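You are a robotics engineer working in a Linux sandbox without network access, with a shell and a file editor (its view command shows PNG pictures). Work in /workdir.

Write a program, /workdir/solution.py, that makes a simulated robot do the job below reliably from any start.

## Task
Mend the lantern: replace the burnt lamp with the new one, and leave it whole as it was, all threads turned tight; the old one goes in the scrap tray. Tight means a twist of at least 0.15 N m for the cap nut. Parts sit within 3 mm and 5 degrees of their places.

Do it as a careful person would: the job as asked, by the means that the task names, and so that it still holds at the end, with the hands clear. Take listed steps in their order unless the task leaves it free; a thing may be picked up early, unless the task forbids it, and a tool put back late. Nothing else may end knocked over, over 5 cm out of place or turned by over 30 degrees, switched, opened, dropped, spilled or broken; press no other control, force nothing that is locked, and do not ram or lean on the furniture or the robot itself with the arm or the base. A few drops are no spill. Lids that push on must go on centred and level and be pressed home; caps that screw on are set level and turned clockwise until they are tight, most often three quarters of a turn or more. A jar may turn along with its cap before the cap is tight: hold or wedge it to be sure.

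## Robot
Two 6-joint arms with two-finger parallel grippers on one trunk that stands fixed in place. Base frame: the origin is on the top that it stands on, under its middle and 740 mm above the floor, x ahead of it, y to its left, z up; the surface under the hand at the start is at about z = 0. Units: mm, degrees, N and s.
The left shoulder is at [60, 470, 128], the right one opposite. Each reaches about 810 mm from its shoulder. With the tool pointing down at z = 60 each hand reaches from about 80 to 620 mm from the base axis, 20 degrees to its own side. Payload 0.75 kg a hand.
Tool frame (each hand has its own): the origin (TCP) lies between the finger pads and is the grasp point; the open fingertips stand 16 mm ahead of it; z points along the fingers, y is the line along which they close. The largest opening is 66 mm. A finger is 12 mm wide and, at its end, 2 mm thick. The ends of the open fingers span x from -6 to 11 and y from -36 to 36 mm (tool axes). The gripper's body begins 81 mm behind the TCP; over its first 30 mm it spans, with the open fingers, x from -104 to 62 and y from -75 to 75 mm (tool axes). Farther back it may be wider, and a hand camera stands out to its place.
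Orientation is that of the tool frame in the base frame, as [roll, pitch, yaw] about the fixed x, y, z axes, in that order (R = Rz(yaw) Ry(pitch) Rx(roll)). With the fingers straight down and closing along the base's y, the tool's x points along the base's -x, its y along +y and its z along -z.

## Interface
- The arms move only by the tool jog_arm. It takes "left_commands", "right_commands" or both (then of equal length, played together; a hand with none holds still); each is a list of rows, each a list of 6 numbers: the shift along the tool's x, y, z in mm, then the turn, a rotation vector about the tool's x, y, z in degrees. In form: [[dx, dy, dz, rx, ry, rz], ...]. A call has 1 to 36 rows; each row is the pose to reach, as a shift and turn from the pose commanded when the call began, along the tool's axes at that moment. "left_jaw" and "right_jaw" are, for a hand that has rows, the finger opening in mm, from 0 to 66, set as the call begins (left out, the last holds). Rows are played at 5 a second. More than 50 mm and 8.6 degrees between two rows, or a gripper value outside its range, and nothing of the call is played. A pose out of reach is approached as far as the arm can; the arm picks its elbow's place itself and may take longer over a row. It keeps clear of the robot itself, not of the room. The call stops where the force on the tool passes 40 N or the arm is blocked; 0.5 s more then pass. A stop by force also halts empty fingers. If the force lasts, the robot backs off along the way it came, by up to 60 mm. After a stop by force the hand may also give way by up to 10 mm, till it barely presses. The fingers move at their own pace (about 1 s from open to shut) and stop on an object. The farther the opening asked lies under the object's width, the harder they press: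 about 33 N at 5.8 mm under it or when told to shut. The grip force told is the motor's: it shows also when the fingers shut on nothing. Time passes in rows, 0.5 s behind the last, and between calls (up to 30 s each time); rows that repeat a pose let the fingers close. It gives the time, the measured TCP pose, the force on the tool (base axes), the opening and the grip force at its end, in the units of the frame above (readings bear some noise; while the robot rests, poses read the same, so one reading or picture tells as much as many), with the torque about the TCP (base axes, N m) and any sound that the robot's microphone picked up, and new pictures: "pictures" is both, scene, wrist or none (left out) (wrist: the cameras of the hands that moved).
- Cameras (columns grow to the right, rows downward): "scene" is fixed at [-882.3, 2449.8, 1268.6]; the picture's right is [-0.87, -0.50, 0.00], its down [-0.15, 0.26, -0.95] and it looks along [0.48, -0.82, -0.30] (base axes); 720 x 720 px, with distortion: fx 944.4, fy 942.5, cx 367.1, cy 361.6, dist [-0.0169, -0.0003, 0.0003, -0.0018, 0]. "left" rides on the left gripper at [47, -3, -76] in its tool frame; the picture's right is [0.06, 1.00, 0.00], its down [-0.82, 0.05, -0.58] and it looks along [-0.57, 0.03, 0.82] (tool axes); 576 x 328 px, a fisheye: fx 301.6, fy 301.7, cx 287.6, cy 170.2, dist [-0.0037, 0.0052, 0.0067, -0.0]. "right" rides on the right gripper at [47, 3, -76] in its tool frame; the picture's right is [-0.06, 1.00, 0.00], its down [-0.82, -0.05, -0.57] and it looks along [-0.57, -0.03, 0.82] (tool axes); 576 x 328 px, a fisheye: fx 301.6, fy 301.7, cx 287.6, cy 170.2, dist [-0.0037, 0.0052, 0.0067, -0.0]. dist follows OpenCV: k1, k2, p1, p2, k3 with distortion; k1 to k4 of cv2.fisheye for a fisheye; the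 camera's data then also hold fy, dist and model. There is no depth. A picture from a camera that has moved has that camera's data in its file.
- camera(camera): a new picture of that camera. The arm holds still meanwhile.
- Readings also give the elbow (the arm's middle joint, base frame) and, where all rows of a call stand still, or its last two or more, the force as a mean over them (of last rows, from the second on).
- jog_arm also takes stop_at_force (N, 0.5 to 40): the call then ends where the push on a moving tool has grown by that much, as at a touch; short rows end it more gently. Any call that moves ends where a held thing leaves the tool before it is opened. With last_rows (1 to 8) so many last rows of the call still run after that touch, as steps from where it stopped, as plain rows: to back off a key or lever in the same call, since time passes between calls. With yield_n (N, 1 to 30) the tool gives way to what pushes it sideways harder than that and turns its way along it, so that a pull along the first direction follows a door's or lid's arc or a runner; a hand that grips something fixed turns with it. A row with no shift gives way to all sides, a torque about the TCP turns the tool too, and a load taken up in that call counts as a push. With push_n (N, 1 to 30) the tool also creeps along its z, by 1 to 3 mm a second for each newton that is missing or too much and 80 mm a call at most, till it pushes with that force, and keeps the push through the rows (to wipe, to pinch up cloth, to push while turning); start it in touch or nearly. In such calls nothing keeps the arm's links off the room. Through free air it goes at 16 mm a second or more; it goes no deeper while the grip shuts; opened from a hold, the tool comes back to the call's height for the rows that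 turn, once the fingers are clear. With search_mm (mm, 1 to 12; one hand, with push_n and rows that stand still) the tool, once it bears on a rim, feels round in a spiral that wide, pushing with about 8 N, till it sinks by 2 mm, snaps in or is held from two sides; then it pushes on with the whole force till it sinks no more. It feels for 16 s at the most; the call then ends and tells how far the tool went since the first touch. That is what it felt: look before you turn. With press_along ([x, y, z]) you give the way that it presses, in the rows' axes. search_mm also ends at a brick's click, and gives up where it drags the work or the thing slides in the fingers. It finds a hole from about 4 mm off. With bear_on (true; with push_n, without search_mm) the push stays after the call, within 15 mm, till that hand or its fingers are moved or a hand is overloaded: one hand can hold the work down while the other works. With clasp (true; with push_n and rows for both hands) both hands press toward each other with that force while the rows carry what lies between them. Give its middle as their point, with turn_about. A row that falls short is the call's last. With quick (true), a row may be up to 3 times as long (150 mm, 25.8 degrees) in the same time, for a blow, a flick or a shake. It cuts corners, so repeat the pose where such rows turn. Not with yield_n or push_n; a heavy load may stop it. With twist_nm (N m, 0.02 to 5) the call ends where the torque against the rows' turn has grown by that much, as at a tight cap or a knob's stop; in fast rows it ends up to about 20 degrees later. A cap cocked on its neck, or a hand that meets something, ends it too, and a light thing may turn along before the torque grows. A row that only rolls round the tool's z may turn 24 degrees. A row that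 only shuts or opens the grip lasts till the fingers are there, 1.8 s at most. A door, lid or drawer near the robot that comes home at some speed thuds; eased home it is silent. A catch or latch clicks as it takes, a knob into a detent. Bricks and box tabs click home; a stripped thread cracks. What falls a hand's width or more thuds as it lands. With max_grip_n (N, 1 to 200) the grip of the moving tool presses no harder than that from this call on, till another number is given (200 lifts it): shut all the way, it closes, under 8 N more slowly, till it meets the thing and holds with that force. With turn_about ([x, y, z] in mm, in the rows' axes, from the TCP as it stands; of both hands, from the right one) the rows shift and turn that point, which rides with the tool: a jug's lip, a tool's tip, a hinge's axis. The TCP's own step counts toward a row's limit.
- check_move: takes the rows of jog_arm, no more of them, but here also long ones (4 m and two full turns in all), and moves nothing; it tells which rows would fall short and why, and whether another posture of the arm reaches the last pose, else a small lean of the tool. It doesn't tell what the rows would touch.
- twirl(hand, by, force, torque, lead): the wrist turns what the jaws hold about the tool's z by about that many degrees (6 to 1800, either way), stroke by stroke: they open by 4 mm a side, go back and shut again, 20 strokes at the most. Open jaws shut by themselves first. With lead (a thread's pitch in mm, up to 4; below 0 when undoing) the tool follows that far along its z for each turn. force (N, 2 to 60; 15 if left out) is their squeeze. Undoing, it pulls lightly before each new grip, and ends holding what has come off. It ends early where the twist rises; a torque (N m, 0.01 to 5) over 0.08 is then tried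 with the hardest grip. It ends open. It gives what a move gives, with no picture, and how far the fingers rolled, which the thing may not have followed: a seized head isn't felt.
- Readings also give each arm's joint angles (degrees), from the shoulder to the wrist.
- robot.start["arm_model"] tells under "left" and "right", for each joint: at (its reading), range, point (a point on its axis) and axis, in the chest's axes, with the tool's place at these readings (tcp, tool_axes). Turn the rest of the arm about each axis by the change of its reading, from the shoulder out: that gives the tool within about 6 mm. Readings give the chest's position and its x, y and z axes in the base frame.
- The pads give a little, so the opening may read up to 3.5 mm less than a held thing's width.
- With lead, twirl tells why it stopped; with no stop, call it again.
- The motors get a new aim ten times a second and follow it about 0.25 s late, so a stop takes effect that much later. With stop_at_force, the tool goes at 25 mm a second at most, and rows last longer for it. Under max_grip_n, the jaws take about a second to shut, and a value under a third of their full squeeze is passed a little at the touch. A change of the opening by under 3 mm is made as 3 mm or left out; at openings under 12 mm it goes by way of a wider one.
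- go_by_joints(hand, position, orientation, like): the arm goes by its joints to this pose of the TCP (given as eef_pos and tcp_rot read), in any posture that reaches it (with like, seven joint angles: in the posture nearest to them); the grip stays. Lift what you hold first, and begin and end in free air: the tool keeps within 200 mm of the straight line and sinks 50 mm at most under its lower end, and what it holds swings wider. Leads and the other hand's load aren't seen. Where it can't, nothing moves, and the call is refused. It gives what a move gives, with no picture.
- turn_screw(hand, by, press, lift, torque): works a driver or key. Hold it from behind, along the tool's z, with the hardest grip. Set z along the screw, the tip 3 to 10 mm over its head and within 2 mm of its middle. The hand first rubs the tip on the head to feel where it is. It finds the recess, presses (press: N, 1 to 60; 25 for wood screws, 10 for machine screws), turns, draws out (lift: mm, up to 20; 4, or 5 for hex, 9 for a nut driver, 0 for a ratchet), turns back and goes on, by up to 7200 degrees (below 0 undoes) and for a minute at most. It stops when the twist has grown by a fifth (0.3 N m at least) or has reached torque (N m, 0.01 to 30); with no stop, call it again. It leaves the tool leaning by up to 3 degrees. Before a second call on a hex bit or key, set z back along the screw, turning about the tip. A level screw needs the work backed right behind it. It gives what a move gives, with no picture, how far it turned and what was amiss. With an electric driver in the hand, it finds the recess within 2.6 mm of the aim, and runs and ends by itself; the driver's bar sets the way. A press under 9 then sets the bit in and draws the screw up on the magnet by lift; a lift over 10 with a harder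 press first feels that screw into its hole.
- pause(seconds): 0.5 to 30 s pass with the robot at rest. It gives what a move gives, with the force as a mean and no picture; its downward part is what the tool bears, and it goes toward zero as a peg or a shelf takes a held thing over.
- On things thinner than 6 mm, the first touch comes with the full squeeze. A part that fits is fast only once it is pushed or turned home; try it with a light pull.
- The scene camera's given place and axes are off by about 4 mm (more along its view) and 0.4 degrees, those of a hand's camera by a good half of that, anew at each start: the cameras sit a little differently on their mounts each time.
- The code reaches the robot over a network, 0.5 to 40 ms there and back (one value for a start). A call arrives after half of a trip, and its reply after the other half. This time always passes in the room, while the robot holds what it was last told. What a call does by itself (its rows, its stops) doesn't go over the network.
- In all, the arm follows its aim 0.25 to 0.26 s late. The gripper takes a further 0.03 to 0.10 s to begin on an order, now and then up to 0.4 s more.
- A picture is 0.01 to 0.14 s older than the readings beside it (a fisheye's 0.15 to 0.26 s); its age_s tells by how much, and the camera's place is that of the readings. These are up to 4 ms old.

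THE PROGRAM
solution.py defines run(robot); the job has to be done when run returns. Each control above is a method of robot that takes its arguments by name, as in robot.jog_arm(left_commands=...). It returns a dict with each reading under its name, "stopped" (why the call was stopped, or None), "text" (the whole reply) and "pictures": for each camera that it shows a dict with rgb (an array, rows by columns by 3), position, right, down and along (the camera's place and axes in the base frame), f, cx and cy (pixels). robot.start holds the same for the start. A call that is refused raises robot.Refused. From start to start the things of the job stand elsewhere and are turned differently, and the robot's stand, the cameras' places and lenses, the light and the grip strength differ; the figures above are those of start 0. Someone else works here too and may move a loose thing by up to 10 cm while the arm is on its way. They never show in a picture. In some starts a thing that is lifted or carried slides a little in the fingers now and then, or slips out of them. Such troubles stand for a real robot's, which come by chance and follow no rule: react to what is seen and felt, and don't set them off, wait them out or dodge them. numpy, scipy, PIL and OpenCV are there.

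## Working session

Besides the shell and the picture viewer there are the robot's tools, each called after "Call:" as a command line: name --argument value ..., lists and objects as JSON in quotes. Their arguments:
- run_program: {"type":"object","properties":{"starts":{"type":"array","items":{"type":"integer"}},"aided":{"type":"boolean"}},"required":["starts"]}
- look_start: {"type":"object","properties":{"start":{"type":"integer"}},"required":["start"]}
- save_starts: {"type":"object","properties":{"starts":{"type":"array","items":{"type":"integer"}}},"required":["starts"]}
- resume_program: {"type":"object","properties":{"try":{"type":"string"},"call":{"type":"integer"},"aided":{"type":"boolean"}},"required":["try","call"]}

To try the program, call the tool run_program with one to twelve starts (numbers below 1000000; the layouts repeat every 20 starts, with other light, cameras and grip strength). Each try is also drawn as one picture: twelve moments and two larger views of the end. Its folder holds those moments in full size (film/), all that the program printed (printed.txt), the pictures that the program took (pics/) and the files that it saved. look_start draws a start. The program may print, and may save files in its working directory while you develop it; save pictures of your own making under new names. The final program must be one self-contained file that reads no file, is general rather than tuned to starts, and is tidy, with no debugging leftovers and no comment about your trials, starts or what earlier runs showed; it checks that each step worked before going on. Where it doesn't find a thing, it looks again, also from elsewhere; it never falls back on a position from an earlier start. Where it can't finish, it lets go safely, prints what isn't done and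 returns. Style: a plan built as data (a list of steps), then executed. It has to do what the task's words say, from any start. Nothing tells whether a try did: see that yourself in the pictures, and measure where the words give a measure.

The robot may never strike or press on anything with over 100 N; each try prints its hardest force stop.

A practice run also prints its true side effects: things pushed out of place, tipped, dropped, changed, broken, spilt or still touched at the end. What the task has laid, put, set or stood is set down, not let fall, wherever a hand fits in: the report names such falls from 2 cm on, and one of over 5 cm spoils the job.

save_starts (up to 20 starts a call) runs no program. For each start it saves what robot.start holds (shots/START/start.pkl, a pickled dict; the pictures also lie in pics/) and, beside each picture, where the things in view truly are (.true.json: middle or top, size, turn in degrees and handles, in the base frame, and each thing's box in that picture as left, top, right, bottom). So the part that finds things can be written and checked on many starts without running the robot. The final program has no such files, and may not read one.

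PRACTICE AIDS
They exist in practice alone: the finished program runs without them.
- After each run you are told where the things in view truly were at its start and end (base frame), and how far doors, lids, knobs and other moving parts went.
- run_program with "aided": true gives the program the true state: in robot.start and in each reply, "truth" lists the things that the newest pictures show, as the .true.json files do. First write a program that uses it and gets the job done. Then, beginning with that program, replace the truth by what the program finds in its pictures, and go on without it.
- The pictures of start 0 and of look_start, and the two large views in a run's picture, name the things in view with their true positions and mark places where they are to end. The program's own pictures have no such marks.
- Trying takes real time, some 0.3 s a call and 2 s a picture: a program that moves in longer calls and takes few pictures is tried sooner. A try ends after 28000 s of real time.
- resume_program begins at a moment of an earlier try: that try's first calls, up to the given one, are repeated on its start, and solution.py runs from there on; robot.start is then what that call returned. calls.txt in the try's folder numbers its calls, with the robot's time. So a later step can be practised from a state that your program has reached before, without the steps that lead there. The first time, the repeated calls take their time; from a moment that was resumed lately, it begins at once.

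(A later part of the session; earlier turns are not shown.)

```bash
cd /workdir && cp dev/bak031/solution.py solution.py && md5sum solution.py && cat dev/p7_bench.py
```

```text
a311fae9666d9ee115f464975b2e204d  solution.py


# ---------------------------------------------------------------- moving and looking over the bench

HEADING = -90.0  # the working hand's camera looks to the robot's right, where it can
WIDE, NEAR, CLOSE = (30, 30, 20, 12, 6, 3), (12, 6, 3), (8, 5, 3)  # pixels within which edges are sought, by round
SEEN = 0.35  # the share of a thing's outline that has to be found
LOOKOUTS = {"left": [(230, 80, 290, 0, 12), (230, 10, 290, -20, 20), (230, 190, 290, 0, 12), (150, 80, 290, 0, 12),
                     (320, 100, 290, -20, 20), (200, 130, 290, -40, 10)],
            "right": [(-30, -100, 260, 70, 22), (-90, -70, 260, 40, 22), (0, -170, 260, 90, 22),
                      (30, -130, 260, 100, 22)],
            "tray": [(-40, -150, 230, -90, 25), (-60, -80, 230, -130, 15), (20, -130, 230, -60, 25),
                     (-80, 0, 230, 180), (0, 200, 260, 0), (0, 150, 260, 90)]}
ROUNDS = {"left": [(-70, 0, 260, 0), (-100, -90, 185, 0), (-40, -60, 205, 70), (-90, 60, 175, 0), (-60, 115, 150, -60),
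                   (80, 90, 200, -130), (0, 90, 230, -90)],
          "right": [(-20, -160, 225, 90, 5), (30, -135, 165, 110, 10), (-90, -80, 170, 50, 15), (0, -135, 140, 90, 30)]}
RESTS = {"left": (-20, 230, 260, HEADING), "right": (-40, -500, 260, 30)}
SEARCH_SPOTS = [(x, y) for x in (-80, 120) for y in range(-200, 401, 150)]
SLIDES = [*(pose(turn=(0, angle, 0)) for angle in (0, 8, -8)),  # of a part between the pads
          *(upright(z=depth) for depth in (4, -6, 11))]


class Bench:
    """What is known of the things, and the moving and looking that keep it up to date."""

    def __init__(self, robot):
        self.arms = {side: Arm(robot, side) for side in ("left", "right")}
        self.arm, self.helper = self.arms.values()
        self.board, self.tray = Body("board", BOARD, np.eye(4)), Body("tray", TRAY)
        self.parts = make_parts()
        self.parts["new lamp"].place = HOLDER
        self.parts["burnt lamp"].is_fast = True
        self.base = self.parts["base"]
        self.held, self.grip = None, None  # the part that is carried, and its pose in the tool's frame
        self.misses = []  # poses of the tool in which the last tries to grip came to nothing
        self.is_helping = False

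    # -- what is known

    def scene(self):
        if self.held:
            self.held.place = self.arm.tool @ self.grip
        return [body for body in (self.board, self.tray, *self.parts.values()) if body.place is not None]

    def obstacles(self, *but):
        return points_of(body for body in self.scene() if body not in (self.held, *but))

    def seat_of(self, part):
        return upright(*self.base.place[:2, 3], yaw=yaw_of(self.base.place)) @ part.seat

    def off_seat(self, part):
        return part.place[:3, 3] - self.seat_of(part)[:3, 3]

    def is_on_lantern(self, part):
        return (part is not self.held and part.place is not None and length(self.off_seat(part)[:2]) < 12
                and tilt_of(part.place) < 30)

    def is_seated(self, part):
        if not self.is_on_lantern(part):
            return False
        turned = 0 if part.is_round else wrapped(yaw_of(part.place) - yaw_of(self.base.place), 180)
        return np.abs(self.off_seat(part)).max() < 2.7 and tilt_of(part.place) < 3 and abs(turned) < 4

    def forget(self, part):
        if part.place is not None:
            part.last_seen, part.place = part.middle[:2], None

    # -- moving

    def overhang(self, tool):
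        """How far the hand or its load hangs below the TCP."""
        points = corners_of(hand_boxes(self.arm.opening), tool)
        if self.held:
            points = np.vstack([points, carry(tool @ self.grip, self.held.points)])
        return tool[2, 3] - points[:, 2].min()

    def way_to(self, target):
        """Up, across over everything, and down."""
        top, start = self.obstacles()[:, 2].max() + 18, self.arm.tool
        if length(target[:2, 3] - start[:2, 3]) < 8 and length(step_between(start, target)[3:]) < 10:
            return [target]
        stops = [start, target]
        if max(map(tilt_of, stops)) < 160:
            stops.insert(1, self.arm.within_reach(pointing(*start[:3, 3], heading_of(start))))
        return [*(self.arm.at_least(tool, top + self.overhang(tool)) for tool in stops), target]

    def cross(self, target, **options):
        self.arm.travel(*self.way_to(target), **options)

    def rest(self, side):
        arm = self.arms[side]
        arm.travel(arm.at_least(arm.tool, 220), pointing(*RESTS[side]))

    def work_with(self, side):
        if self.arm.side != side:
            self.rest(self.arm.side)
            self.arm = self.arms[side]

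    def rated(self, tools, drawback=0.0, heading=HEADING):
        """Pair each pose with its drawback: for being off the heading, leaning other than outward, having failed."""
        options = []
        for tool in tools:
            outward, lean = unit(tool[:2, 3] - self.arm.shoulder[:2]), tool[:2, 2]
            if abs(tool[2, 1]) < 0.4 and tool[2, 2] < -0.3:
                askew = abs(wrapped(heading_of(tool) - heading)) / 30 + 5 * length(lean - outward * length(lean))
                failed = sum(np.abs(step_between(tool, miss)).max() < 8 for miss in self.misses)
                options.append((drawback + askew + 6 * failed, tool))
        return options

    def best_of(self, options, opening, *but):
        """Of rated poses of the tool, the best one that is in reach and leaves room round the hand, if any."""
        points, best, merit = self.obstacles(*but), None, -np.inf
        for drawback, tool in sorted(options, key=lambda option: option[0]):
            if 12 - drawback <= merit:
                break
            room = min(clearance(tool, opening, points), 12)
            if room > 0.5 and room - drawback > merit and self.arm.reaches(*self.way_to(tool), backed(tool, 42)):
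                best, merit = tool, room - drawback
        return best

    def choose(self, options, opening, *but):
        best = self.best_of(options, opening, *but)
        if best is None:
            raise Trouble("the hand has no room there")
        return best

    # -- looking

    @staticmethod
    def view_of(arm, picture):
        view = View(picture, arm.camera_belief()[0])
        view.hide_fingers(arm.mount, arm.opening, 3)
        return view

    def match(self, arm, view, doubts, sure=(), reaches=NEAR):
        """Fit the doubted bodies to the view. Gives each body's score, and what the view tells of the camera."""
        beliefs = {view: arm.camera_belief(), **{body: (body.place, doubt) for body, doubt in doubts.items()}}
        view.place = beliefs[view][0]
        scores, *lesson = fit(view, self.scene(), [*sure, *doubts], beliefs, reaches)
        return scores, lesson

    def measure(self, view, part, spreads, reaches=NEAR):
        """Fit one part to the view, however it is turned about its axis; gives its score."""
        if not part.is_round:
            self.match(self.arm, view, {part: part.doubt(*spreads)}, reaches=reaches)
            turn_to_holes(view, part)
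            if part is self.held:
                self.grip = self.grip_in(view)
        return self.match(self.arm, view, {part: part.doubt(*spreads)}, reaches=reaches)[0][part]

    def look(self, doubts):
        """Take a picture and measure the doubted bodies in it. Gives the view, and the scores of those it shows."""
        view = self.view_of(self.arm, self.arm.picture())
        before = {body: body.place for body in doubts}
        scores, lesson = self.match(self.arm, view, doubts, [self.board])
        if scores[self.board] > 0.4:
            self.arm.learn(view.place, *lesson)
        seen = {body: scores[body] for body in doubts if scores[body] > SEEN}
        for body in set(doubts) - set(seen):
            body.place = before[body]
        return view, seen

    def grip_in(self, view):
        return self.arm.mount @ inverse(view.place) @ self.held.place

    def has_load(self):
        return self.arm.opening > self.held.width - 5

    def see_held(self):
        """Measure how the part sits in the fingers."""
        view, part, before = self.view_of(self.arm, self.arm.picture()), self.held, self.grip
        if not self.has_load():
            raise Trouble(f"the {part.name} has slipped out")
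        best, grip = SEEN, before
        for slide in SLIDES:
            self.grip = pose(PADS) @ slide @ pose(-PADS) @ before
            self.scene()
            score = self.measure(view, part, (1.5, 1.5, 2.5, 3), CLOSE)
            if score > best:
                best, grip = score + 0.15, self.grip_in(view)
            if score > 0.62:
                break
        self.grip = grip

    def inspect(self, part):
        """Look down on the part's seat and measure all that is on the lantern; gives the part's score, if seen."""
        x, y = part.seat[:2, 3]
        self.cross(pointing(x, y + 20, max(165, self.obstacles()[:, 2].max() + 30), HEADING), jaw=66)
        doubts = {other: other.doubt(1, 0.2, 0.2, 1) for other in self.parts.values() if self.is_on_lantern(other)}
        if part in doubts:
            doubts[part] = part.doubt(2, 3, 2, 2)
        score = self.look(doubts)[1].get(part, 0)
        if score and part.is_fast and length(self.off_seat(part)) < 4 and tilt_of(part.place) < 4:
            part.place = self.seat_of(part)
        return score

    def go_to_see(self, part, heading=HEADING):
        """Take a picture of the part from above, from a side where little hides it."""
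        others, options = [body for body in self.scene() if body is not part], []
        points = carry(part.place, part.points[::7])
        for yaw in range(-180, 180, 45):
            for lean in (0, 30):
                tool = pointing(*part.middle[:2], 25, yaw, lean) @ pose((5 + part.radius / 2, 0, -140))
                tool = self.arm.at_least(self.arm.within_reach(tool), points[:, 2].max() + 70)
                camera = tool @ self.arm.mount
                eye, (x, y, z) = camera[:3, 3], carry(inverse(camera), points).T
                unhidden = cast(others, eye, unit(points - eye))[0] > length(points - eye) - 15
                shown = unhidden & (np.hypot(x, 1.7 * y) < z)
                options += self.rated([tool], 20 * (1 - shown.mean()) + lean / 15, heading)
        self.cross(self.choose(options, 66), jaw=66)
        return self.look({})[0]

    # -- finding

    def find_lantern(self, side):
        """Search for the lantern with one hand's camera, then learn that arm's errors on a round of it."""
        arm = self.arms[side]
        base = np.eye(4) if side == "left" else self.arm.base
        for lookout in LOOKOUTS[side]:
            arm.start_learning(base)
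            arm.travel(arm.at_least(arm.tool, 250), pointing(*lookout), jaw=66)
            picture = arm.picture()
            for guess in lantern_guesses(self.view_of(arm, picture)):
                arm.start_learning(inverse(guess) @ base)
                if self.take_bearings(arm, picture, WIDE):
                    return self.go_round(arm)
        arm.start_learning(base)
        raise Trouble("the lantern is not to be seen")

    def go_round(self, arm):
        for stop in ROUNDS[arm.side]:
            target = pointing(*stop)
            arm.travel(*(arm.at_least(tool, 205) for tool in (arm.tool, target)), target)
            if not self.take_bearings(arm, arm.picture(), WIDE[1:]) and len(arm.sightings) < 2:
                break
        if len(arm.sightings) < len(ROUNDS[arm.side]):
            raise Trouble("the pictures of the lantern do not agree")
        self.rest(arm.side)

    def take_bearings(self, arm, picture, reaches):
        """Learn the arm's errors from a picture of things whose places are known."""
        if len(arm.mount_sightings) < 3:
            sight_fingers(arm, picture)
        view = self.view_of(arm, picture)
        known = [self.board, *filter(self.is_on_lantern, self.parts.values())]
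        scores, lesson = self.match(arm, view, {}, known, reaches)
        good = scores.pop(self.board) > 0.4 and max(scores.values()) > 0.5
        if good:
            arm.learn(view.place, *lesson)
        return good

    def find_tray(self):
        """Gives the view that shows it."""
        for lookout in LOOKOUTS["tray"]:
            self.tray.place = None
            if not self.arm.reaches(*self.way_to(pointing(*lookout))):
                continue
            self.cross(pointing(*lookout))
            view, _ = self.look({})
            for self.tray.place in tray_guesses(view):
                scores, _ = self.match(self.arm, view, {self.tray: self.tray.doubt(15, 4, 4, 10)}, reaches=WIDE)
                if scores[self.tray] > 0.45:
                    return view
        self.tray.place = None
        raise Trouble("the scrap tray is not to be seen")

    def find(self, part):
        """Make sure of where the part is: look where it should be, else search for it."""
        if self.is_on_lantern(part):
            if self.inspect(part):
                return
        elif part.place is not None and self.measure(self.go_to_see(part), part, (4, 0.3, 0.5, 6)) > SEEN + 0.1:
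            return
        self.forget(part)
        for guesses in self.search(part):
            if self.examine(part, guesses):
                return
        raise Trouble(f"the {part.name} is not to be seen")

    def search(self, part):
        """Go from lookout to lookout, and yield the poses that a lost part may have at each likely spot."""
        seats = [raised(self.seat_of(part), gap) for gap in (0, THREAD, *(gap for gap, _ in part.entries))]
        yield from (places for places in (seats, [HOLDER]) if length(places[0][:2, 3] - part.last_seen) < 40)
        lookouts = [(length(part.last_seen - spot) + 110 * rank, pointing(*spot, 25, heading) @ pose((90, 0, -205)))
                    for spot in (part.last_seen, *SEARCH_SPOTS) for rank, heading in enumerate((HEADING, 0, 90))]
        tried = []
        for _, lookout in sorted(lookouts, key=lambda option: option[0]):
            lookout = self.arm.within_reach(lookout)
            if clearance(lookout, 66, self.obstacles()) < 10 or not self.arm.reaches(*self.way_to(lookout)):
                continue
            self.cross(lookout, jaw=66)
            for guesses in part_guesses(self.look({})[0], self.scene(), part):
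                middle = carry(guesses[0], part.height / 2 * UP)
                if all(length(middle - other) > 20 for other in tried):
                    tried.append(middle)
                    yield guesses

    def weigh(self, view, part, across, reaches):
        """Fit the part as it is guessed to rest, or else propped up on something; gives the merit of the fit."""
        score, place, level = self.measure(view, part, (across, 0.5, 1, 10), reaches), part.place, part.underside
        if 0.1 < score < 0.55:
            propped = self.measure(view, part, (across, 5, 8, 10), reaches) - 0.2
            if propped > score and (abs(part.underside - level) < 3 or level > MAT + 10):
                score, place = propped, part.place
        part.place = place
        return score + (chips_on_top(view, part) if part.name == "new lamp" else 0)

    def examine(self, part, guesses):
        """Fit each guess to pictures from two sides; tells whether they bear one out."""
        ranking, heading = [(0.1 * (tilt_of(guess) < 5), guess) for guess in guesses], HEADING
        for count, (across, reaches) in enumerate(((8, WIDE[2:]), (2.5, NEAR)), 1):
            part.place = ranking[0][1]
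            view = self.go_to_see(part, heading)
            heading = heading_of(self.arm.tool) + 90
            for index, (merit, part.place) in enumerate(ranking):
                ranking[index] = merit + self.weigh(view, part, across, reaches), part.place
            ranking = sorted(ranking, key=lambda entry: -entry[0])[:6]
            if ranking[0][0] < count * (SEEN + 0.1):
                part.place = None
                return False
        part.place = ranking[0][1]
        return True
```

```bash
cd /workdir && cat dev/p3_arm.py
```

```text
# ---------------------------------------------------------------- the arm

JOINTS = [0, 1, 3, 4, 5, 6]
STIFFNESS = np.radians([76.0, 290.0, 205.0, 14.0, 23.0, 6.0])  # N m per degree, against a load
FELT_STIFFNESS = np.radians([40.0, 112.0, 115.0, 12.0, 43.0, 8.0])  # as the readings show it in free air
FRICTION_LAG = np.array([0.19, 0.68, 0.42, 0.18, 0.2, 0.15])  # degrees by which a moving joint trails
STATION, OFFSETS, MOUNT, FLEX = slice(0, 6), slice(6, 12), slice(12, 18), slice(18, 21)
ERROR_MEAN = np.r_[np.zeros(18), 0.0, -0.18, 0.0]
ERROR_SPREAD = np.r_[30, 30, 2, 0.5, 0.5, 10, 0.1, 1.5, 1.5, 5, 2, 1.5, 2.0, 2.0, 3.0, 0.18, 0.18, 0.2,
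                     0.04, 0.08, 0.08]
VIEW_NOISE = np.array([0.2, 0.2, 0.2, 0.06, 0.06, 0.06])


class Trouble(Exception):
    """A step did not work."""


def adjoint(matrix):
    """Maps a small step at a pose to the same step at that pose times the matrix."""
    back = matrix[:3, :3].T
    result = np.kron(np.eye(2), back)
    result[:3, 3:] = back @ np.radians(np.cross(np.eye(3), matrix[:3, 3])).T
    return result


class Arm:
    """One arm. Poses are true ones in the board's frame: its errors are learnt from its pictures."""

    def __init__(self, robot, side):
        self.robot, self.side = robot, side
        model = robot.start["arm_model"][side]
        chest = np.array(robot.start["chest position"])
        self.home = np.array(model["at"])[JOINTS]
        self.limits = np.array(model["range"])[JOINTS]
        self.pivots = np.array(model["point"])[JOINTS] + chest
        self.axes = unit(np.array(model["axis"])[JOINTS])
        self.home_pose = self.pose_in(robot.start)
        picture = robot.start["pictures"][side]
        camera = pose(picture["position"], turn_of(np.c_[picture["right"], picture["down"], picture["along"]]))
        self.given_mount = inverse(self.home_pose) @ camera
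        self.foot = upright(*self.pivots[0, :2])
        self.reply, self.joints, self.command, self.heard = robot.start, self.home, self.home, ""
        self.start_learning(np.eye(4))

    # -- kinematics

    def pose_in(self, reply):
        turn = Rotation.from_euler("xyz", reply[self.side + "_tcp_rot"], degrees=True)
        return pose(reply[self.side + "_eef_pos"], turn.as_rotvec(degrees=True))

    def chain(self, joints):
        """The tool's pose, its step for a degree of each joint, and the joints' axes and pivots."""
        link, axes, pivots = np.eye(4), np.empty((6, 3)), np.empty((6, 3))
        for index, angle in enumerate(joints - self.home):
            axes[index], pivots[index] = link[:3, :3] @ self.axes[index], carry(link, self.pivots[index])
            turn = pose(turn=self.axes[index] * angle)
            turn[:3, 3] = self.pivots[index] - turn[:3, :3] @ self.pivots[index]
            link = link @ turn
        tool = link @ self.home_pose
        slopes = np.c_[np.radians(np.cross(axes, tool[:3, 3] - pivots)) @ tool[:3, :3], axes @ tool[:3, :3]].T
        return tool, slopes, axes, pivots

    def own_load(self, joints):
        """Rough torques of the links' weight on the three joints that bend under it."""
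        tool, _, axes, pivots = self.chain(joints)
        ends = np.vstack([pivots[[1, 2, 4]], tool[:3, 3]])
        middles = (ends[:-1] + ends[1:]) / 2
        load = np.zeros((6, 3))
        for k, joint in enumerate((1, 2, 4)):
            load[joint, k] = np.cross(middles[k:] - ends[k], -0.0087 * UP).sum(0) @ axes[joint]
        return load

    def true_chain(self, joints, load=None):
        load = self.own_load(joints) if load is None else load
        tool, slopes, _, _ = self.chain(joints + self.errors[OFFSETS] + load @ self.errors[FLEX])
        return self.base @ tool, slopes

    @property
    def base(self):
        return stepped(self.given_station, self.errors[STATION]) @ inverse(self.foot)

    @property
    def shoulder(self):
        return carry(self.base, self.pivots[1])

    @property
    def mount(self):
        return stepped(self.given_mount, self.errors[MOUNT])

    @property
    def tool(self):
        return self.true_chain(self.joints)[0]

    @property
    def opening(self):
        return self.reply[self.side + "_grip_width"]

    @property
    def is_gripping(self):
        return self.reply[self.side + "_finger_force"] > 4

    @property
    def upward_force(self):
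        return self.reply[self.side + "_contact_force"][2]

    @property
    def twist(self):
        return self.reply[self.side + "_torque"][2]

    def solve(self, target, joints, chain=None):
        """Joint readings near the given ones that reach the target, or None."""
        for _ in range(40):
            tool, slopes = (chain or self.true_chain)(joints)[:2]
            change = np.linalg.solve(slopes.T @ slopes + 1e-6 * np.eye(6), slopes.T @ step_between(tool, target))
            joints = joints + change * min(1, 20 / max(np.abs(change).max(), 1e-9))
            if np.abs(change).max() < 0.003:
                return joints
        return None

    # -- learning the errors

    def start_learning(self, base):
        """Forget all that was learnt, and begin from this guess at the pose of the robot's base."""
        self.given_station = base @ self.foot
        self.errors, self.doubt = ERROR_MEAN.copy(), np.diag(ERROR_SPREAD ** 2)
        self.sightings, self.mount_sightings = [], []

    def camera_model(self, joints, load):
        tool, slopes = self.true_chain(joints, load)
        camera = tool @ self.mount
        by_joints = adjoint(self.mount) @ slopes
        by_station = adjoint(inverse(self.base @ self.foot) @ camera)
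        return camera, np.c_[by_station, by_joints, np.eye(6), by_joints @ load]

    def camera_belief(self):
        camera, slopes = self.camera_model(self.joints, self.own_load(self.joints))
        return camera, slopes @ self.doubt @ slopes.T + np.diag(VIEW_NOISE ** 2)

    def learn(self, camera, weight, pull):
        """Add what a picture tells of the camera's pose (a quadratic round that pose) and fit anew."""
        soften = np.linalg.inv(np.eye(6) + weight * VIEW_NOISE ** 2)
        self.sightings.append((self.joints, self.own_load(self.joints), camera, soften @ weight, soften @ pull))
        self.refit()

    def refit(self):
        for _ in range(3 if len(self.sightings) < 10 else 1):
            total = np.diag(ERROR_SPREAD ** -2.0)
            push = total @ (ERROR_MEAN - self.errors)
            for joints, load, camera, weight, pull in self.sightings:
                expected, slopes = self.camera_model(joints, load)
                force = pull + weight @ step_between(expected, camera)
                trust = 1 / (1 + force @ np.linalg.solve(weight + 0.01 * np.eye(6), force) / 40)
                trust = trust if len(self.sightings) > 7 else 1
                total += trust * slopes.T @ weight @ slopes
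                push += trust * slopes.T @ force
            for mount, weight in self.mount_sightings:
                total[MOUNT, MOUNT] += weight
                push[MOUNT] += weight @ step_between(self.mount, mount)
            self.doubt = np.linalg.inv(total)
            self.errors = self.errors + self.doubt @ push

    # -- moving

    def take(self, reply):
        self.reply = reply
        self.heard += str(reply.get("heard", ""))
        rough = np.array(reply[self.side + "_joint angles"])[JOINTS]
        fine = self.solve(self.pose_in(reply), rough, self.chain)
        self.joints = rough if fine is None or np.abs(fine - rough).max() > 1 else fine
        return reply

    def felt_lag(self):
        """How far each joint's command lies ahead of it, reckoned from the motors' torque."""
        _, _, axes, pivots = self.chain(self.joints)
        force = self.reply.get(self.side + "_mean force", self.reply[self.side + "_contact_force"])
        torques = np.r_[np.cross(axes[:3], pivots[4] - pivots[:3]) @ force / 1000,
                        axes[3:] @ self.reply[self.side + "_torque"]]
        return -torques / FELT_STIFFNESS

    def rows_for(self, commands):
        origin = self.chain(self.command)[0]
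        return {self.side + "_commands": [step_between(origin, self.chain(c)[0]).tolist() for c in commands]}

    def play(self, commands, jaw=None, **options):
        """Send a row for each set of joint commands."""
        for first in range(0, len(commands), 36):
            batch = commands[first:first + 36]
            arguments = self.rows_for(batch)
            if jaw is not None:
                arguments[self.side + "_jaw"] = float(jaw)
            reply = self.take(self.robot.jog_arm(**arguments, **options))
            self.command = batch[-1]
            if reply["stopped"] or "out of reach" in reply["text"]:
                self.command = self.joints
                if "torque grew" in reply["text"]:
                    break
                raise Trouble(f"the {self.side} arm stopped: {reply['stopped'] or 'out of reach'}")
        return reply

    def in_free_air(self):
        """With nothing touched, no command can lie farther off than friction allows."""
        lag = self.command - self.joints
        lag = lag + np.array([0, 0.25, 0.25, 0, 0.25, 0]) * (self.felt_lag() - lag)
        self.command = self.joints + np.clip(lag, -1.2 * FRICTION_LAG, 1.2 * FRICTION_LAG)

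    def route(self, targets, pace):
        """Joint readings along straight lines through the targets, eased at both ends of each."""
        joints, path = self.joints, []
        for target in targets:
            start = self.true_chain(joints)[0]
            lean = Rotation.align_vectors([target[:3, 2]], [start[:3, 2]])[0].as_rotvec(degrees=True)
            shift = target[:3, 3] - start[:3, 3]
            unrolled = pose(target[:3, 3], lean) @ pose(turn=turn_of(start))
            end = self.solve(unrolled, joints)
            if end is None:
                raise Trouble("a place is out of the arm's reach")
            sense = np.sign(self.axes[5] @ self.home_pose[:3, 2])
            roll = sense * (wrapped(end[5] + sense * step_between(unrolled, target)[5]) - end[5])
            count = int(np.ceil(1.3 * max(length(shift) / pace, (length(lean) + abs(roll)) / 7.0, 0.1)))
            for share in np.arange(1, count + 1) / count:
                share -= 0.3 * np.sin(2 * np.pi * share) / (2 * np.pi)
                between = pose(start[:3, 3] + share * shift, share * lean) @ pose(turn=turn_of(start))
                joints = self.solve(between @ upright(yaw=share * roll), joints)
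                if joints is None or np.any(joints < self.limits[:, 0]) or np.any(joints > self.limits[:, 1]):
                    raise Trouble("a way is out of the arm's reach")
                path.append(joints)
        return path

    def within_reach(self, tool):
        """The pose, drawn toward the shoulder if it lies too far out."""
        span = 0.965 * length(np.diff(self.pivots[[1, 2, 4]], axis=0)).sum()
        wrist = carry(tool @ inverse(self.home_pose), self.pivots[4]) - self.shoulder
        excess = length(wrist[:2]) - np.sqrt(span ** 2 - wrist[2] ** 2)
        return upright(*-unit(wrist[:2]) * max(0, excess)) @ tool

    def at_least(self, tool, height):
        return tool if tool[2, 3] >= height else self.within_reach(raised(tool, height - tool[2, 3]))

    def reaches(self, *targets):
        """Whether the arm can go through these poses, clear of itself and with its wrist bent."""
        try:
            path = np.array(self.route(targets, 150.0))
        except Trouble:
            return False
        if path[:, 4].min() < min(10, self.joints[4] - 3) or abs(path[-1, 5]) > 168:
            return False
        return "fall short" not in self.robot.check_move(**self.rows_for(path[::-(1 + len(path) // 30)][::-1]))["text"]

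    def led(self, path):
        """Commands that run ahead of the path by each joint's lag."""
        moves = np.diff([self.joints] + path, axis=0)
        return [joints + FRICTION_LAG * np.clip(move / 0.08, -1, 1) for joints, move in zip(path, moves)]

    def travel(self, *targets, pace=35.0, **options):
        path = self.route(targets, pace)
        commands = self.led(path)
        reply = self.play(commands + [commands[-1], path[-1]], **options)
        self.in_free_air()
        return reply

    def feel_to(self, target, pace):
        """Go the last bit gently. Friction stops the arm too, so a stop counts only if it comes well short."""
        try:
            self.travel(target, pace=pace, stop_at_force=24.0)
        except Trouble:
            if step_between(self.tool, target)[2] > 7:
                raise

    def settle(self, target, across, along=1.2, tip=(0, 0, 0)):
        """Close in on a pose in free air, judged at the tip. The big joints stick, so the wrist takes the last bit."""
        weights, tip = np.array([1, 1, 1, 0.7, 0.7, 1]), pose(tip)
        for leeway in 1 + np.linspace(0, 1, 12) ** 2:
            tool, slopes = self.true_chain(self.joints)
            error, slopes = step_between(tool @ tip, target @ tip), adjoint(tip) @ slopes
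            miss = max(length(error[:2]) / across, abs(error[2]) / along, length(error[3:]) / (0.5 + across))
            if miss < leeway or self.upward_force > 12:
                break
            change = np.linalg.solve(slopes, error)
            used = np.abs(change) >= np.array([0.12, 0.25, 0.1 * along, 0, 0, 0])
            for _ in range(2):
                change[:] = 0
                change[used] = np.linalg.lstsq(slopes[:, used] * weights[:, None], error * weights, rcond=None)[0]
                used[2] |= abs((error - slopes @ change)[2]) > 0.7 * along
            goal = self.joints + change
            push = goal + FRICTION_LAG * np.clip(change / 0.03, -1, 1)
            self.play([push, push, push, goal])
            self.in_free_air()

    def ease_to(self, command, rows=2):
        """Take the commands, rather than the tool, steadily to new values."""
        step = step_between(self.chain(self.command)[0], self.chain(command)[0])
        rows = max(rows, 1 + int(length(step[:3]) / 15 + length(step[3:]) / 4))
        return self.play(list(np.linspace(self.command, command, rows + 1)[1:]))

    def press(self, force):
        """Let the commands run so far ahead that the tool presses with this force."""
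        tool, slopes = self.true_chain(self.joints)
        torques = np.degrees(np.asarray(force, float) @ tool[:3, :3] @ slopes[:3]) / 1000
        return self.ease_to(self.joints + torques / STIFFNESS, 3)

    def relax(self):
        self.press((0, 0, 0))

    def lift_by(self, height):
        """The change of the joints that takes the tool straight up."""
        return self.route([raised(self.tool, height)], 100.0)[-1] - self.joints

    def tug(self):
        """Pull lightly on what is gripped; tells whether it comes along."""
        height = self.tool[2, 3]
        self.ease_to(self.command + self.lift_by(10))
        return self.tool[2, 3] > height + 3.5 and self.upward_force > -7.5

    def swung(self, joints, height):
        """The joints after the shoulder alone has raised the tool by this much."""
        tool, slopes = self.true_chain(joints)
        return joints + np.eye(6)[1] * height / (tool[2, :3] @ slopes[:3, 1])

    def dip_through(self, entry, tip):
        """Line up over this pose, then pass it by the shoulder alone, so as not to stray; gives the depth reached."""
        self.travel(raised(entry, 7), pace=5)
        over = self.true_chain(self.swung(self.route([entry], 100.0)[-1], 5))[0]
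        self.settle(over, across=0.4, along=1.6, tip=tip)
        command = self.command.copy()
        command[1] = self.swung(self.joints, max(entry[2, 3] - self.tool[2, 3], -8) - 6)[1] + 0.75 * FRICTION_LAG[1]
        self.play([*np.linspace(self.command, command, 7)[1:], command])
        return entry[2, 3] - self.tool[2, 3]

    def roll_to(self, angle, **options):
        count = 1 + int(abs(angle - self.command[5]) / 23)
        angles = np.linspace(self.command[5], angle, count + 1)[1:]
        return self.play([np.r_[self.command[:5], a] for a in angles], **options)

    def grip(self, jaw):
        self.play([self.command] * 3, jaw=jaw)

    def picture(self):
        self.play([self.command])
        return self.robot.camera(camera=self.side)["pictures"][self.side]


def pointing(x, y, z, yaw=0.0, lean=0.0):
    """The tool's pose with the fingers down, or leaning toward where its camera looks (along x at yaw 0)."""
    return upright(x, y, z, yaw) @ pose(turn=(0, 180 - lean, 0))


def heading_of(tool):
    return np.degrees(np.arctan2(-tool[0, 1], tool[1, 1]))
```

```bash
cd /workdir && cat dev/p5_world.py && cat dev/inside.py && ls runs | tail -30
```

```text
# ---------------------------------------------------------------- the things
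# The board's frame has its origin on the work top, under the middle of the lantern's jig; x points away from the robot.

MAT = 14.0
MAT_SPAN = ((-104.4, 222.7), (-427.7, 427.7))
BACK_SLOPE = 0.68  # the leaflet behind the mat leans back by at least this much for its height
RODS = ((0, 48), (0, -48))
HOLDER = upright(-55, -125, 19.3)
TRAY_FLOOR, TRAY_RIM = 4.0, 28.0
THREAD = 5.9  # turns, of 1 mm each, by which a nut runs down its rod
PADS = np.array([3.4, 0, 9.5])  # their middle, in the tool's frame

NUT = [Turned(BRASS, [(0, 0), (6.6, 0), (6.6, 9), (11, 9), (11, 22.1), (0, 22.1)])]
HOOD = [Turned(GREEN, [(0, 1.9), (70.6, 1.9), (63.4, 13.9), (29.8, 13.9), (12.9, 27.6), (12.9, 44.9), (0, 50)]),
        *(Turned(ANY, [(3.8, 13.92), (0, 13.92)], rod) for rod in RODS)]
RING = [Turned(GREEN, [(22.9, 11), (56, 11), (64.8, 1.8), (57.5, 13.8), (27.4, 13.8), (27.4, 38.9), (22.9, 38.9),
                       (22.9, 11)], soft=(0, 1, 7)),
        *(Turned(GREEN, [(6.9, 13.8), (6.9, 38.9), (4.25, 38.9)], rod) for rod in RODS),
        *(Turned(ANY, [(4.25, 38.9), (0, 38.9)], rod, soft=(0,)) for rod in RODS)]
TUBE = [Turned(AMBER, [(18.3, 12), (21.9, 12), (21.9, 70.8), (18.3, 70.8), (18.3, 12)], soft=(0, 1, 4)),
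        Turned(ANY, [(18.3, 12), (18.3, 0), (21.9, 0), (21.9, 12)], soft=(0, 3))]  # its foot shows no colour
BASE = [Turned(GREEN, [(56, 30), (56, 40), (0, 40)], soft=(0, 1)),
        Block(GREEN, (-58.9, 58.9), (-58.9, 58.9), (MAT, 31.6)),
        *(Turned(STEEL, [(2.9, 40), (2.9, 124.7), (2, 126), (0, 126)], rod) for rod in RODS)]


def lamp_shapes(sides, top):
    return [Turned(sides, [(6, 9), (11.25, 9), (11.25, 61.8), (10.2, 63), (7, 63)], soft=(0,)),
            Turned(top, [(7, 63), (0, 63)], soft=(0,)), Turned(ANY, [(0, 0), (6, 0), (6, 9)], soft=(2,))]


def both_ways(paint, across, along, heights):
    """Four like walls round a square."""
    walls = [np.array(across) * side for side in (-1, 1)]
    return [Block(paint, *spans, heights) for wall in walls for spans in ((wall, along), (along, wall))]


def edgeless(block):
    block.points = block.tangents = np.zeros((0, 3))
    return block


TRAY = [edgeless(Block(RED, (-53, 53), (-53, 53), (0, TRAY_FLOOR))),
        *both_ways(RED, (50, 55), (-50, 50), (0, TRAY_RIM))]
BOARD = [edgeless(Block(WOOD, (-300, 300), (-700, 700), (-10, 0))), Block(GREY, *MAT_SPAN, (MAT - 0.1, MAT), 10),
         Block(WOOD, (-74.8, -35.2), (-144.8, -105.2), (MAT, 25.6)),
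         *(wall for span in ((-68.3, -39), (-11.6, 11.6), (39, 68.3))
           for wall in both_ways(WOOD, (60.8, 68.3), span, (MAT, 22.2)))]


class Part(Body):
    """A part of the lantern.

    seat: its place on the base. hold, width: height of the grip over its foot, and its width there.
    entries: heights over the seat at which it meets another part, and that part. store: where it waits.
    """

    def __init__(self, name, shapes, seat, hold=0, width=0, entries=(), store=(150, 60)):
        super().__init__(name, shapes, upright(*seat))
        self.seat, self.hold, self.width, self.entries, self.store = self.place, hold, width, entries, store
        self.radius, self.height = shapes[0].profile.max(0)
        self.last_seen = None  # where it was, while its place is not known
        self.is_fast = False

    @property
    def middle(self):
        return carry(self.place, self.height / 2 * UP)

    @property
    def underside(self):
        return carry(self.place, self.points)[:, 2].min()

    def lying(self, bearing):
        """Its pose when it lies on its side round the origin, with its top toward this bearing."""
        return upright(yaw=bearing) @ pose((-self.height / 2, 0, self.radius), (0, 90, 0))

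    def rests(self):
        """The poses in which it can come to rest round the origin."""
        if not self.is_round:
            return [np.eye(4)]
        if self.shapes is TUBE:
            return [np.eye(4), *map(self.lying, range(45, 225, 15))]
        return [np.eye(4), pose(self.height * UP, (0, 180, 0)), *map(self.lying, range(0, 360, 15))]

    def top_grips(self):
        """Poses of the tool, in its frame, that hold it straight by its top."""
        yaws = range(0, 360, 45)
        if not self.is_round:  # so that the fingers pass the sleeves, and a hole stays in sight
            yaws = (-120, -90, -60, 60, 90, 120) if self.shapes is RING else (-145, -35, 0, 35, 145, 180)
        return [pointing(0, 0, self.hold, yaw) @ upright(x=0 if self.shapes is NUT else -2) for yaw in yaws]

    def side_grips(self, slant):
        """Those that hold it by its waist, at this angle to its axis; a steep one must be able to stand it up."""
        grips = [pointing(0, 0, 0.72 * self.height, yaw, side * slant) @ pose(-PADS)
                 for yaw in range(0, 360, 45) for side in (-1, 1) if self.is_round]
        return [grip for grip in grips if slant > 65 or corners_of(HAND, grip)[:, 2].min() > 1]

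    def end_grips(self):
        """Those that hold a nut, which is as long as it is wide, by its two ends."""
        return [pointing(0, 0, self.height / 2, yaw, 90) @ upright(yaw=roll) @ pose(-PADS)
                for yaw in range(0, 360, 30) for roll in (-90, 90) if self.shapes is NUT]


def make_parts():
    parts = [
        Part("base", BASE, (0, 0, 0)),
        Part("lower ring", RING, (0, 0, 45)),
        Part("burnt lamp", lamp_shapes(BROWN, STEEL), (0, 0, 33.6), 65.5, 22.5, [(9, "base")]),
        Part("new lamp", lamp_shapes(WHITE, BRASS), (0, 0, 33.6), 66, 22.5, [(9, "base")]),
        Part("tube", TUBE, (0, 0, 40.5), 67, 43.8, [(43.5, "lower ring"), (15.5, "base")], (0, 265)),
        Part("upper ring", RING, (0, 0, 73), 37, 54.8, [(42, "base"), (27.5, "tube")], (110, 185)),
        Part("hood", HOOD, (0, 0, 101), 42, 25.8, [(14, "base")], (110, 340)),
        Part("left nut", NUT, (*RODS[0], 115), 24, 21, [(11, "base")], (-55, 140)),
        Part("right nut", NUT, (*RODS[1], 115), 24, 21, [(11, "base")], (-55, 195)),
    ]
    return {part.name: part for part in parts}


# ---------------------------------------------------------------- room for the hand

HAND = np.array([[(-25, 0, -102), (24, 76, -81)], [(20, 0, -92), (62, 13, -68)],
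                 [(-30, 0, -230), (30, 30, -95)], [(-118, 0, -150), (-25, 26, -100)]], float)
SLICES = (0, 2, 4, 7, 10, 14, 19, 25, 32, 40, 48)  # of a finger, from its tip up
FINGER = np.array([[(-29, 5, -81), (17, 55, -36)],
                   *([(-1.5 - 0.36 * high, 0, 16 - high), (8.3 + 0.2 * high, 2.2 + 0.42 * high, 16 - low)]
                     for low, high in zip(SLICES, SLICES[1:]))])


def hand_boxes(opening):
    """The half of the hand on the side of the tool's y."""
    return np.vstack([HAND, FINGER + (0, opening / 2, 0)])


def corners_of(boxes, tool):
    corners = [(box[i, 0], side * box[1, 1], box[k, 2]) for box in boxes for i in (0, 1) for k in (0, 1)
               for side in (-1, 1)]
    return carry(tool, corners)


def points_of(bodies):
    return np.vstack([carry(body.place, body.points) for body in bodies])


def clearance(tool, opening, points):
    """The least distance from the hand, as it comes to this pose, to the points, the mat and what stands round it."""
    x, _, z = corners_of(hand_boxes(opening), tool).T
    least = min(corners_of(HAND, tool)[:, 2].min() - MAT, (MAT_SPAN[0][1] + BACK_SLOPE * z - x).min(),
                (x - MAT_SPAN[0][0] + 140).min())
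    boxes = hand_boxes(opening)[:, :, None]
    for way in [*(raised(tool, up) for up in range(0, 141, 20)), *(tool @ upright(z=-back) for back in (20, 42))]:
        local = carry(inverse(way), points)
        local[:, 1] = np.abs(local[:, 1])
        local = local[(local[:, 1] < 120) & (local[:, 2] < 30)]
        least = length(local - np.clip(local, boxes[:, 0], boxes[:, 1])).min(initial=least)
    return least
# last picture from over the lantern, with open fingers, before the hood goes on
import glob,json,sys,cv2,numpy as np
tiles=[]
for d in sorted(glob.glob(f'runs/{sys.argv[1]}_*')):
    fs=sorted(glob.glob(d+'/pics/*_left.png'),key=lambda f:int(f.split('/')[-1].split('_')[0]))
    P=np.array([json.load(open(f[:-4]+'.json'))['position'] for f in fs])
    far=[i for i in range(len(fs)//2,len(fs)) if P[i,1]>P[len(fs)//2:,1].max()-60 and P[i,0]>340]
    i=max(far)
    while P[i,1]>230 or P[i,0]>330: i-=1
    im=cv2.imread(fs[i])[::-1,::-1][70:290,178:398].copy(); im=cv2.resize(im,(300,300))
    cv2.putText(im,d.split('start')[1]+':'+fs[i].split('/')[-1][:4],(3,16),0,.5,(255,255,255),2); tiles.append(im)
tiles+=[tiles[0]*0]*(-len(tiles)%4)
cv2.imwrite('tmp/a.png',np.vstack([np.hstack(tiles[k:k+4]) for k in range(0,len(tiles),4)]))
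031_start108
031_start109
031_start110
031_start111
032_start10120
032_start11121
032_start12122
032_start13123
032_start2112
032_start3113
032_start4114
032_start5115
032_start6116
032_start7117
032_start8118
032_start9119
033_start100
033_start105
033_start107
033_start12122
033_start37
033_start5115
033_start6116
033_start7117
034_start100
034_start105
034_start12122
034_start37
034_start6116
034_start7117
```

```bash
cd /workdir && python3 dev/inside.py 032 && cat dev/p1_geom.py | sed -n 1,200p
```

```text
"""Mend the lantern: take it apart, change the lamp and build it up again."""
import cv2
import numpy as np
from scipy.spatial import ConvexHull
from scipy.spatial.transform import Rotation

# ---------------------------------------------------------------- poses (4 x 4; mm, degrees)

UP = np.array([0.0, 0.0, 1.0])


def pose(shift=(0, 0, 0), turn=(0, 0, 0)):
    matrix = np.eye(4)
    matrix[:3, :3] = cv2.Rodrigues(np.radians(np.asarray(turn, float)))[0]
    matrix[:3, 3] = shift
    return matrix


def turn_of(matrix):
    return Rotation.from_matrix(matrix[:3, :3]).as_rotvec(degrees=True)


def inverse(matrix):
    result = np.eye(4)
    result[:3, :3] = matrix[:3, :3].T
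    result[:3, 3] = -matrix[:3, :3].T @ matrix[:3, 3]
    return result


def step_between(first, second):
    """Shift and turn, in the axes of the first pose, that lead to the second."""
    step = inverse(first) @ second
    return np.r_[step[:3, 3], turn_of(step)]


def stepped(matrix, step):
    return matrix @ pose(step[:3], step[3:])


def carry(matrix, points):
    return np.asarray(points, float) @ matrix[:3, :3].T + matrix[:3, 3]


def upright(x=0.0, y=0.0, z=0.0, yaw=0.0):
    return pose((x, y, z), (0, 0, yaw))


def raised(matrix, height):
    return upright(z=height) @ matrix


def backed(tool, distance):
    return tool @ upright(z=-distance)


def yaw_of(matrix):
    return np.degrees(np.arctan2(matrix[1, 0] - matrix[0, 1], matrix[0, 0] + matrix[1, 1]))


def tilt_of(matrix):
    return np.degrees(np.arccos(np.clip(matrix[2, 2], -1, 1)))


def wrapped(angle, period=360.0):
    return (angle + period / 2) % period - period / 2


def length(vectors):
    return np.linalg.norm(vectors, axis=-1)


def unit(vectors):
    return vectors / np.maximum(length(vectors), 1e-12)[..., None]


# ---------------------------------------------------------------- shapes


class Turned:
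    """A shape round an upright axis; its profile lists (radius, height)."""

    def __init__(self, paint, profile, at=(0, 0), soft=()):
        self.paint, self.profile = paint, np.array(profile, float)
        self.centre = np.array([*at, 0.0])
        points, tangents = [np.zeros((0, 3))], [np.zeros((0, 3))]
        for index, (radius, height) in enumerate(self.profile):
            if radius > 0 and index not in soft:
                count = 24 if radius < 5.3 else 48 if radius < 17.3 else 96 if radius < 41 else 192
                angle = np.arange(count) * 2 * np.pi / count
                x, y = radius * np.cos(angle), radius * np.sin(angle)
                points.append(np.c_[x, y, np.full(count, height)] + self.centre)
                tangents.append(np.c_[-y, x, np.zeros(count)] * 2 * np.pi / count)
        self.points, self.tangents = np.vstack(points), np.vstack(tangents)

    def edges(self, eye):
        """Points on the creases and on the outline, each with the step to its neighbour."""
        eye = eye - self.centre
        distance, bearing = max(np.hypot(*eye[:2]), 1e-6), np.arctan2(eye[1], eye[0])
        points, tangents = [self.points], [self.tangents]
        for (r0, z0), (r1, z1) in zip(self.profile, self.profile[1:]):
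            if abs(z1 - z0) < max(2.6, 0.7 * abs(r1 - r0)):
                continue
            cosine = (r0 + (r1 - r0) * (eye[2] - z0) / (z1 - z0)) / distance
            count = 6 if abs(z1 - z0) < 23.3 else 24
            for side in (-1, 1):
                angle = bearing + side * np.arccos(np.clip(cosine, -1, 1))
                out = np.array([np.cos(angle), np.sin(angle), 0])
                step = ((r1 - r0) * out + (z1 - z0) * UP) / count
                start = self.centre + r0 * out + z0 * UP
                points.append(start + np.outer(np.arange(count) + 0.5, step))
                tangents.append(np.tile(step * (abs(cosine) < 1), (count, 1)))
        return np.vstack(points), np.vstack(tangents)

    def hit(self, eye, rays):
        """How far each ray runs till it meets the shape, and the face that it meets."""
        eye = eye - self.centre
        (r0, z0), (r1, z1) = self.profile[:-1].T, self.profile[1:].T
        dr, dz = r1 - r0, z1 - z0
        flat = (rays[:, :2] ** 2).sum(1)[:, None]
        mixed, rise = (rays[:, :2] @ eye[:2])[:, None], rays[:, 2:]
        offset = r0 * dz + dr * (eye[2] - z0)
        a = flat * dz ** 2 - (dr * rise) ** 2
        b = mixed * dz ** 2 - offset * dr * rise
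        c = eye[:2] @ eye[:2] * dz ** 2 - offset ** 2
        nearest = np.full(a.shape, np.inf)
        with np.errstate(invalid="ignore", divide="ignore"):
            root = np.sqrt(np.where(np.abs(dz) < 0.01, 0, b * b - a * c))
            for run in ((-b - root) / a, (-b + root) / a):
                radius = np.sqrt(flat * run ** 2 + 2 * mixed * run + eye[:2] @ eye[:2]) - r0
                height = eye[2] + rise * run - z0
                share = (radius * dr + height * dz) / (dr ** 2 + dz ** 2)
                on_face = np.abs(radius * dz - height * dr) < 0.05 * np.hypot(dr, dz)
                good = on_face & (share >= 0) & (share <= 1) & (run > 0) & (run < nearest)
                nearest[good] = run[good]
        return nearest.min(1), nearest.argmin(1)


class Block:
    """A box with its sides along the axes."""

    def __init__(self, paint, xs, ys, zs, spacing=3.0):
        self.paint = paint
        self.low, self.high = np.sort(np.array([xs, ys, zs], float), 1).T
        points, tangents = [], []
        for axis, size in enumerate(self.high - self.low):
            count = max(1, int(size / spacing + 0.37))
            step = np.eye(3)[axis] * size / count
            for sides in ((0, 0), (0, 1), (1, 0), (1, 1)):
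                start = np.where(np.insert(sides, axis, 0), self.high, self.low)
                points.append(start + np.outer(np.arange(count) + 0.5, step))
                tangents.append(np.tile(step, (count, 1)))
        self.points, self.tangents = np.vstack(points), np.vstack(tangents)

    def edges(self, eye):
        return self.points, self.tangents

    def hit(self, eye, rays):
        with np.errstate(invalid="ignore", divide="ignore"):
            first, second = (self.low - eye) / rays, (self.high - eye) / rays
        enter, leave = np.minimum(first, second), np.maximum(first, second).min(1)
        run = enter.max(1)
        return np.where((run < leave) & (run > 0), run, np.inf), enter.argmax(1)


class Body:
    """A rigid thing: its shapes and the pose where it is believed to be."""

    def __init__(self, name, shapes, place=None):
        self.name, self.shapes, self.place = name, shapes, place
        self.points = np.vstack([np.zeros((0, 3)), *(shape.points for shape in shapes)])
        self.is_round = all(isinstance(shape, Turned) and not shape.centre.any() for shape in shapes)

    def doubt(self, across, height, tilt, yaw):
        """The covariance of its pose, in its own axes, for these spreads in those of the room."""
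        spread = np.diag([across, across, height, tilt, tilt, yaw]) @ np.kron(np.eye(2), self.place[:3, :3])
        spread[:, 5] *= not self.is_round
        return spread.T @ spread + 1e-4 * np.eye(6)

    def edges(self, eye):
        found = [shape.edges(carry(inverse(self.place), eye)) for shape in self.shapes]
        return np.vstack([f[0] for f in found]), np.vstack([f[1] for f in found])


def cast(bodies, eye, rays):
    """For each ray: its run to the first surface, that surface's paint, face and body."""
    nearest = np.full(len(rays), np.inf)
    paint, face, owner = (np.full(len(rays), -1) for _ in range(3))
    for number, body in enumerate(bodies):
        local_eye, local_rays = carry(inverse(body.place), eye), rays @ body.place[:3, :3]
        for index, shape in enumerate(body.shapes):
            run, which = shape.hit(local_eye, local_rays)
            closer = run < nearest
            nearest[closer], paint[closer], owner[closer] = run[closer], shape.paint, number
            face[closer] = (number * 100 + index) * 100 + which[closer]
    return nearest, paint, face, owner
```

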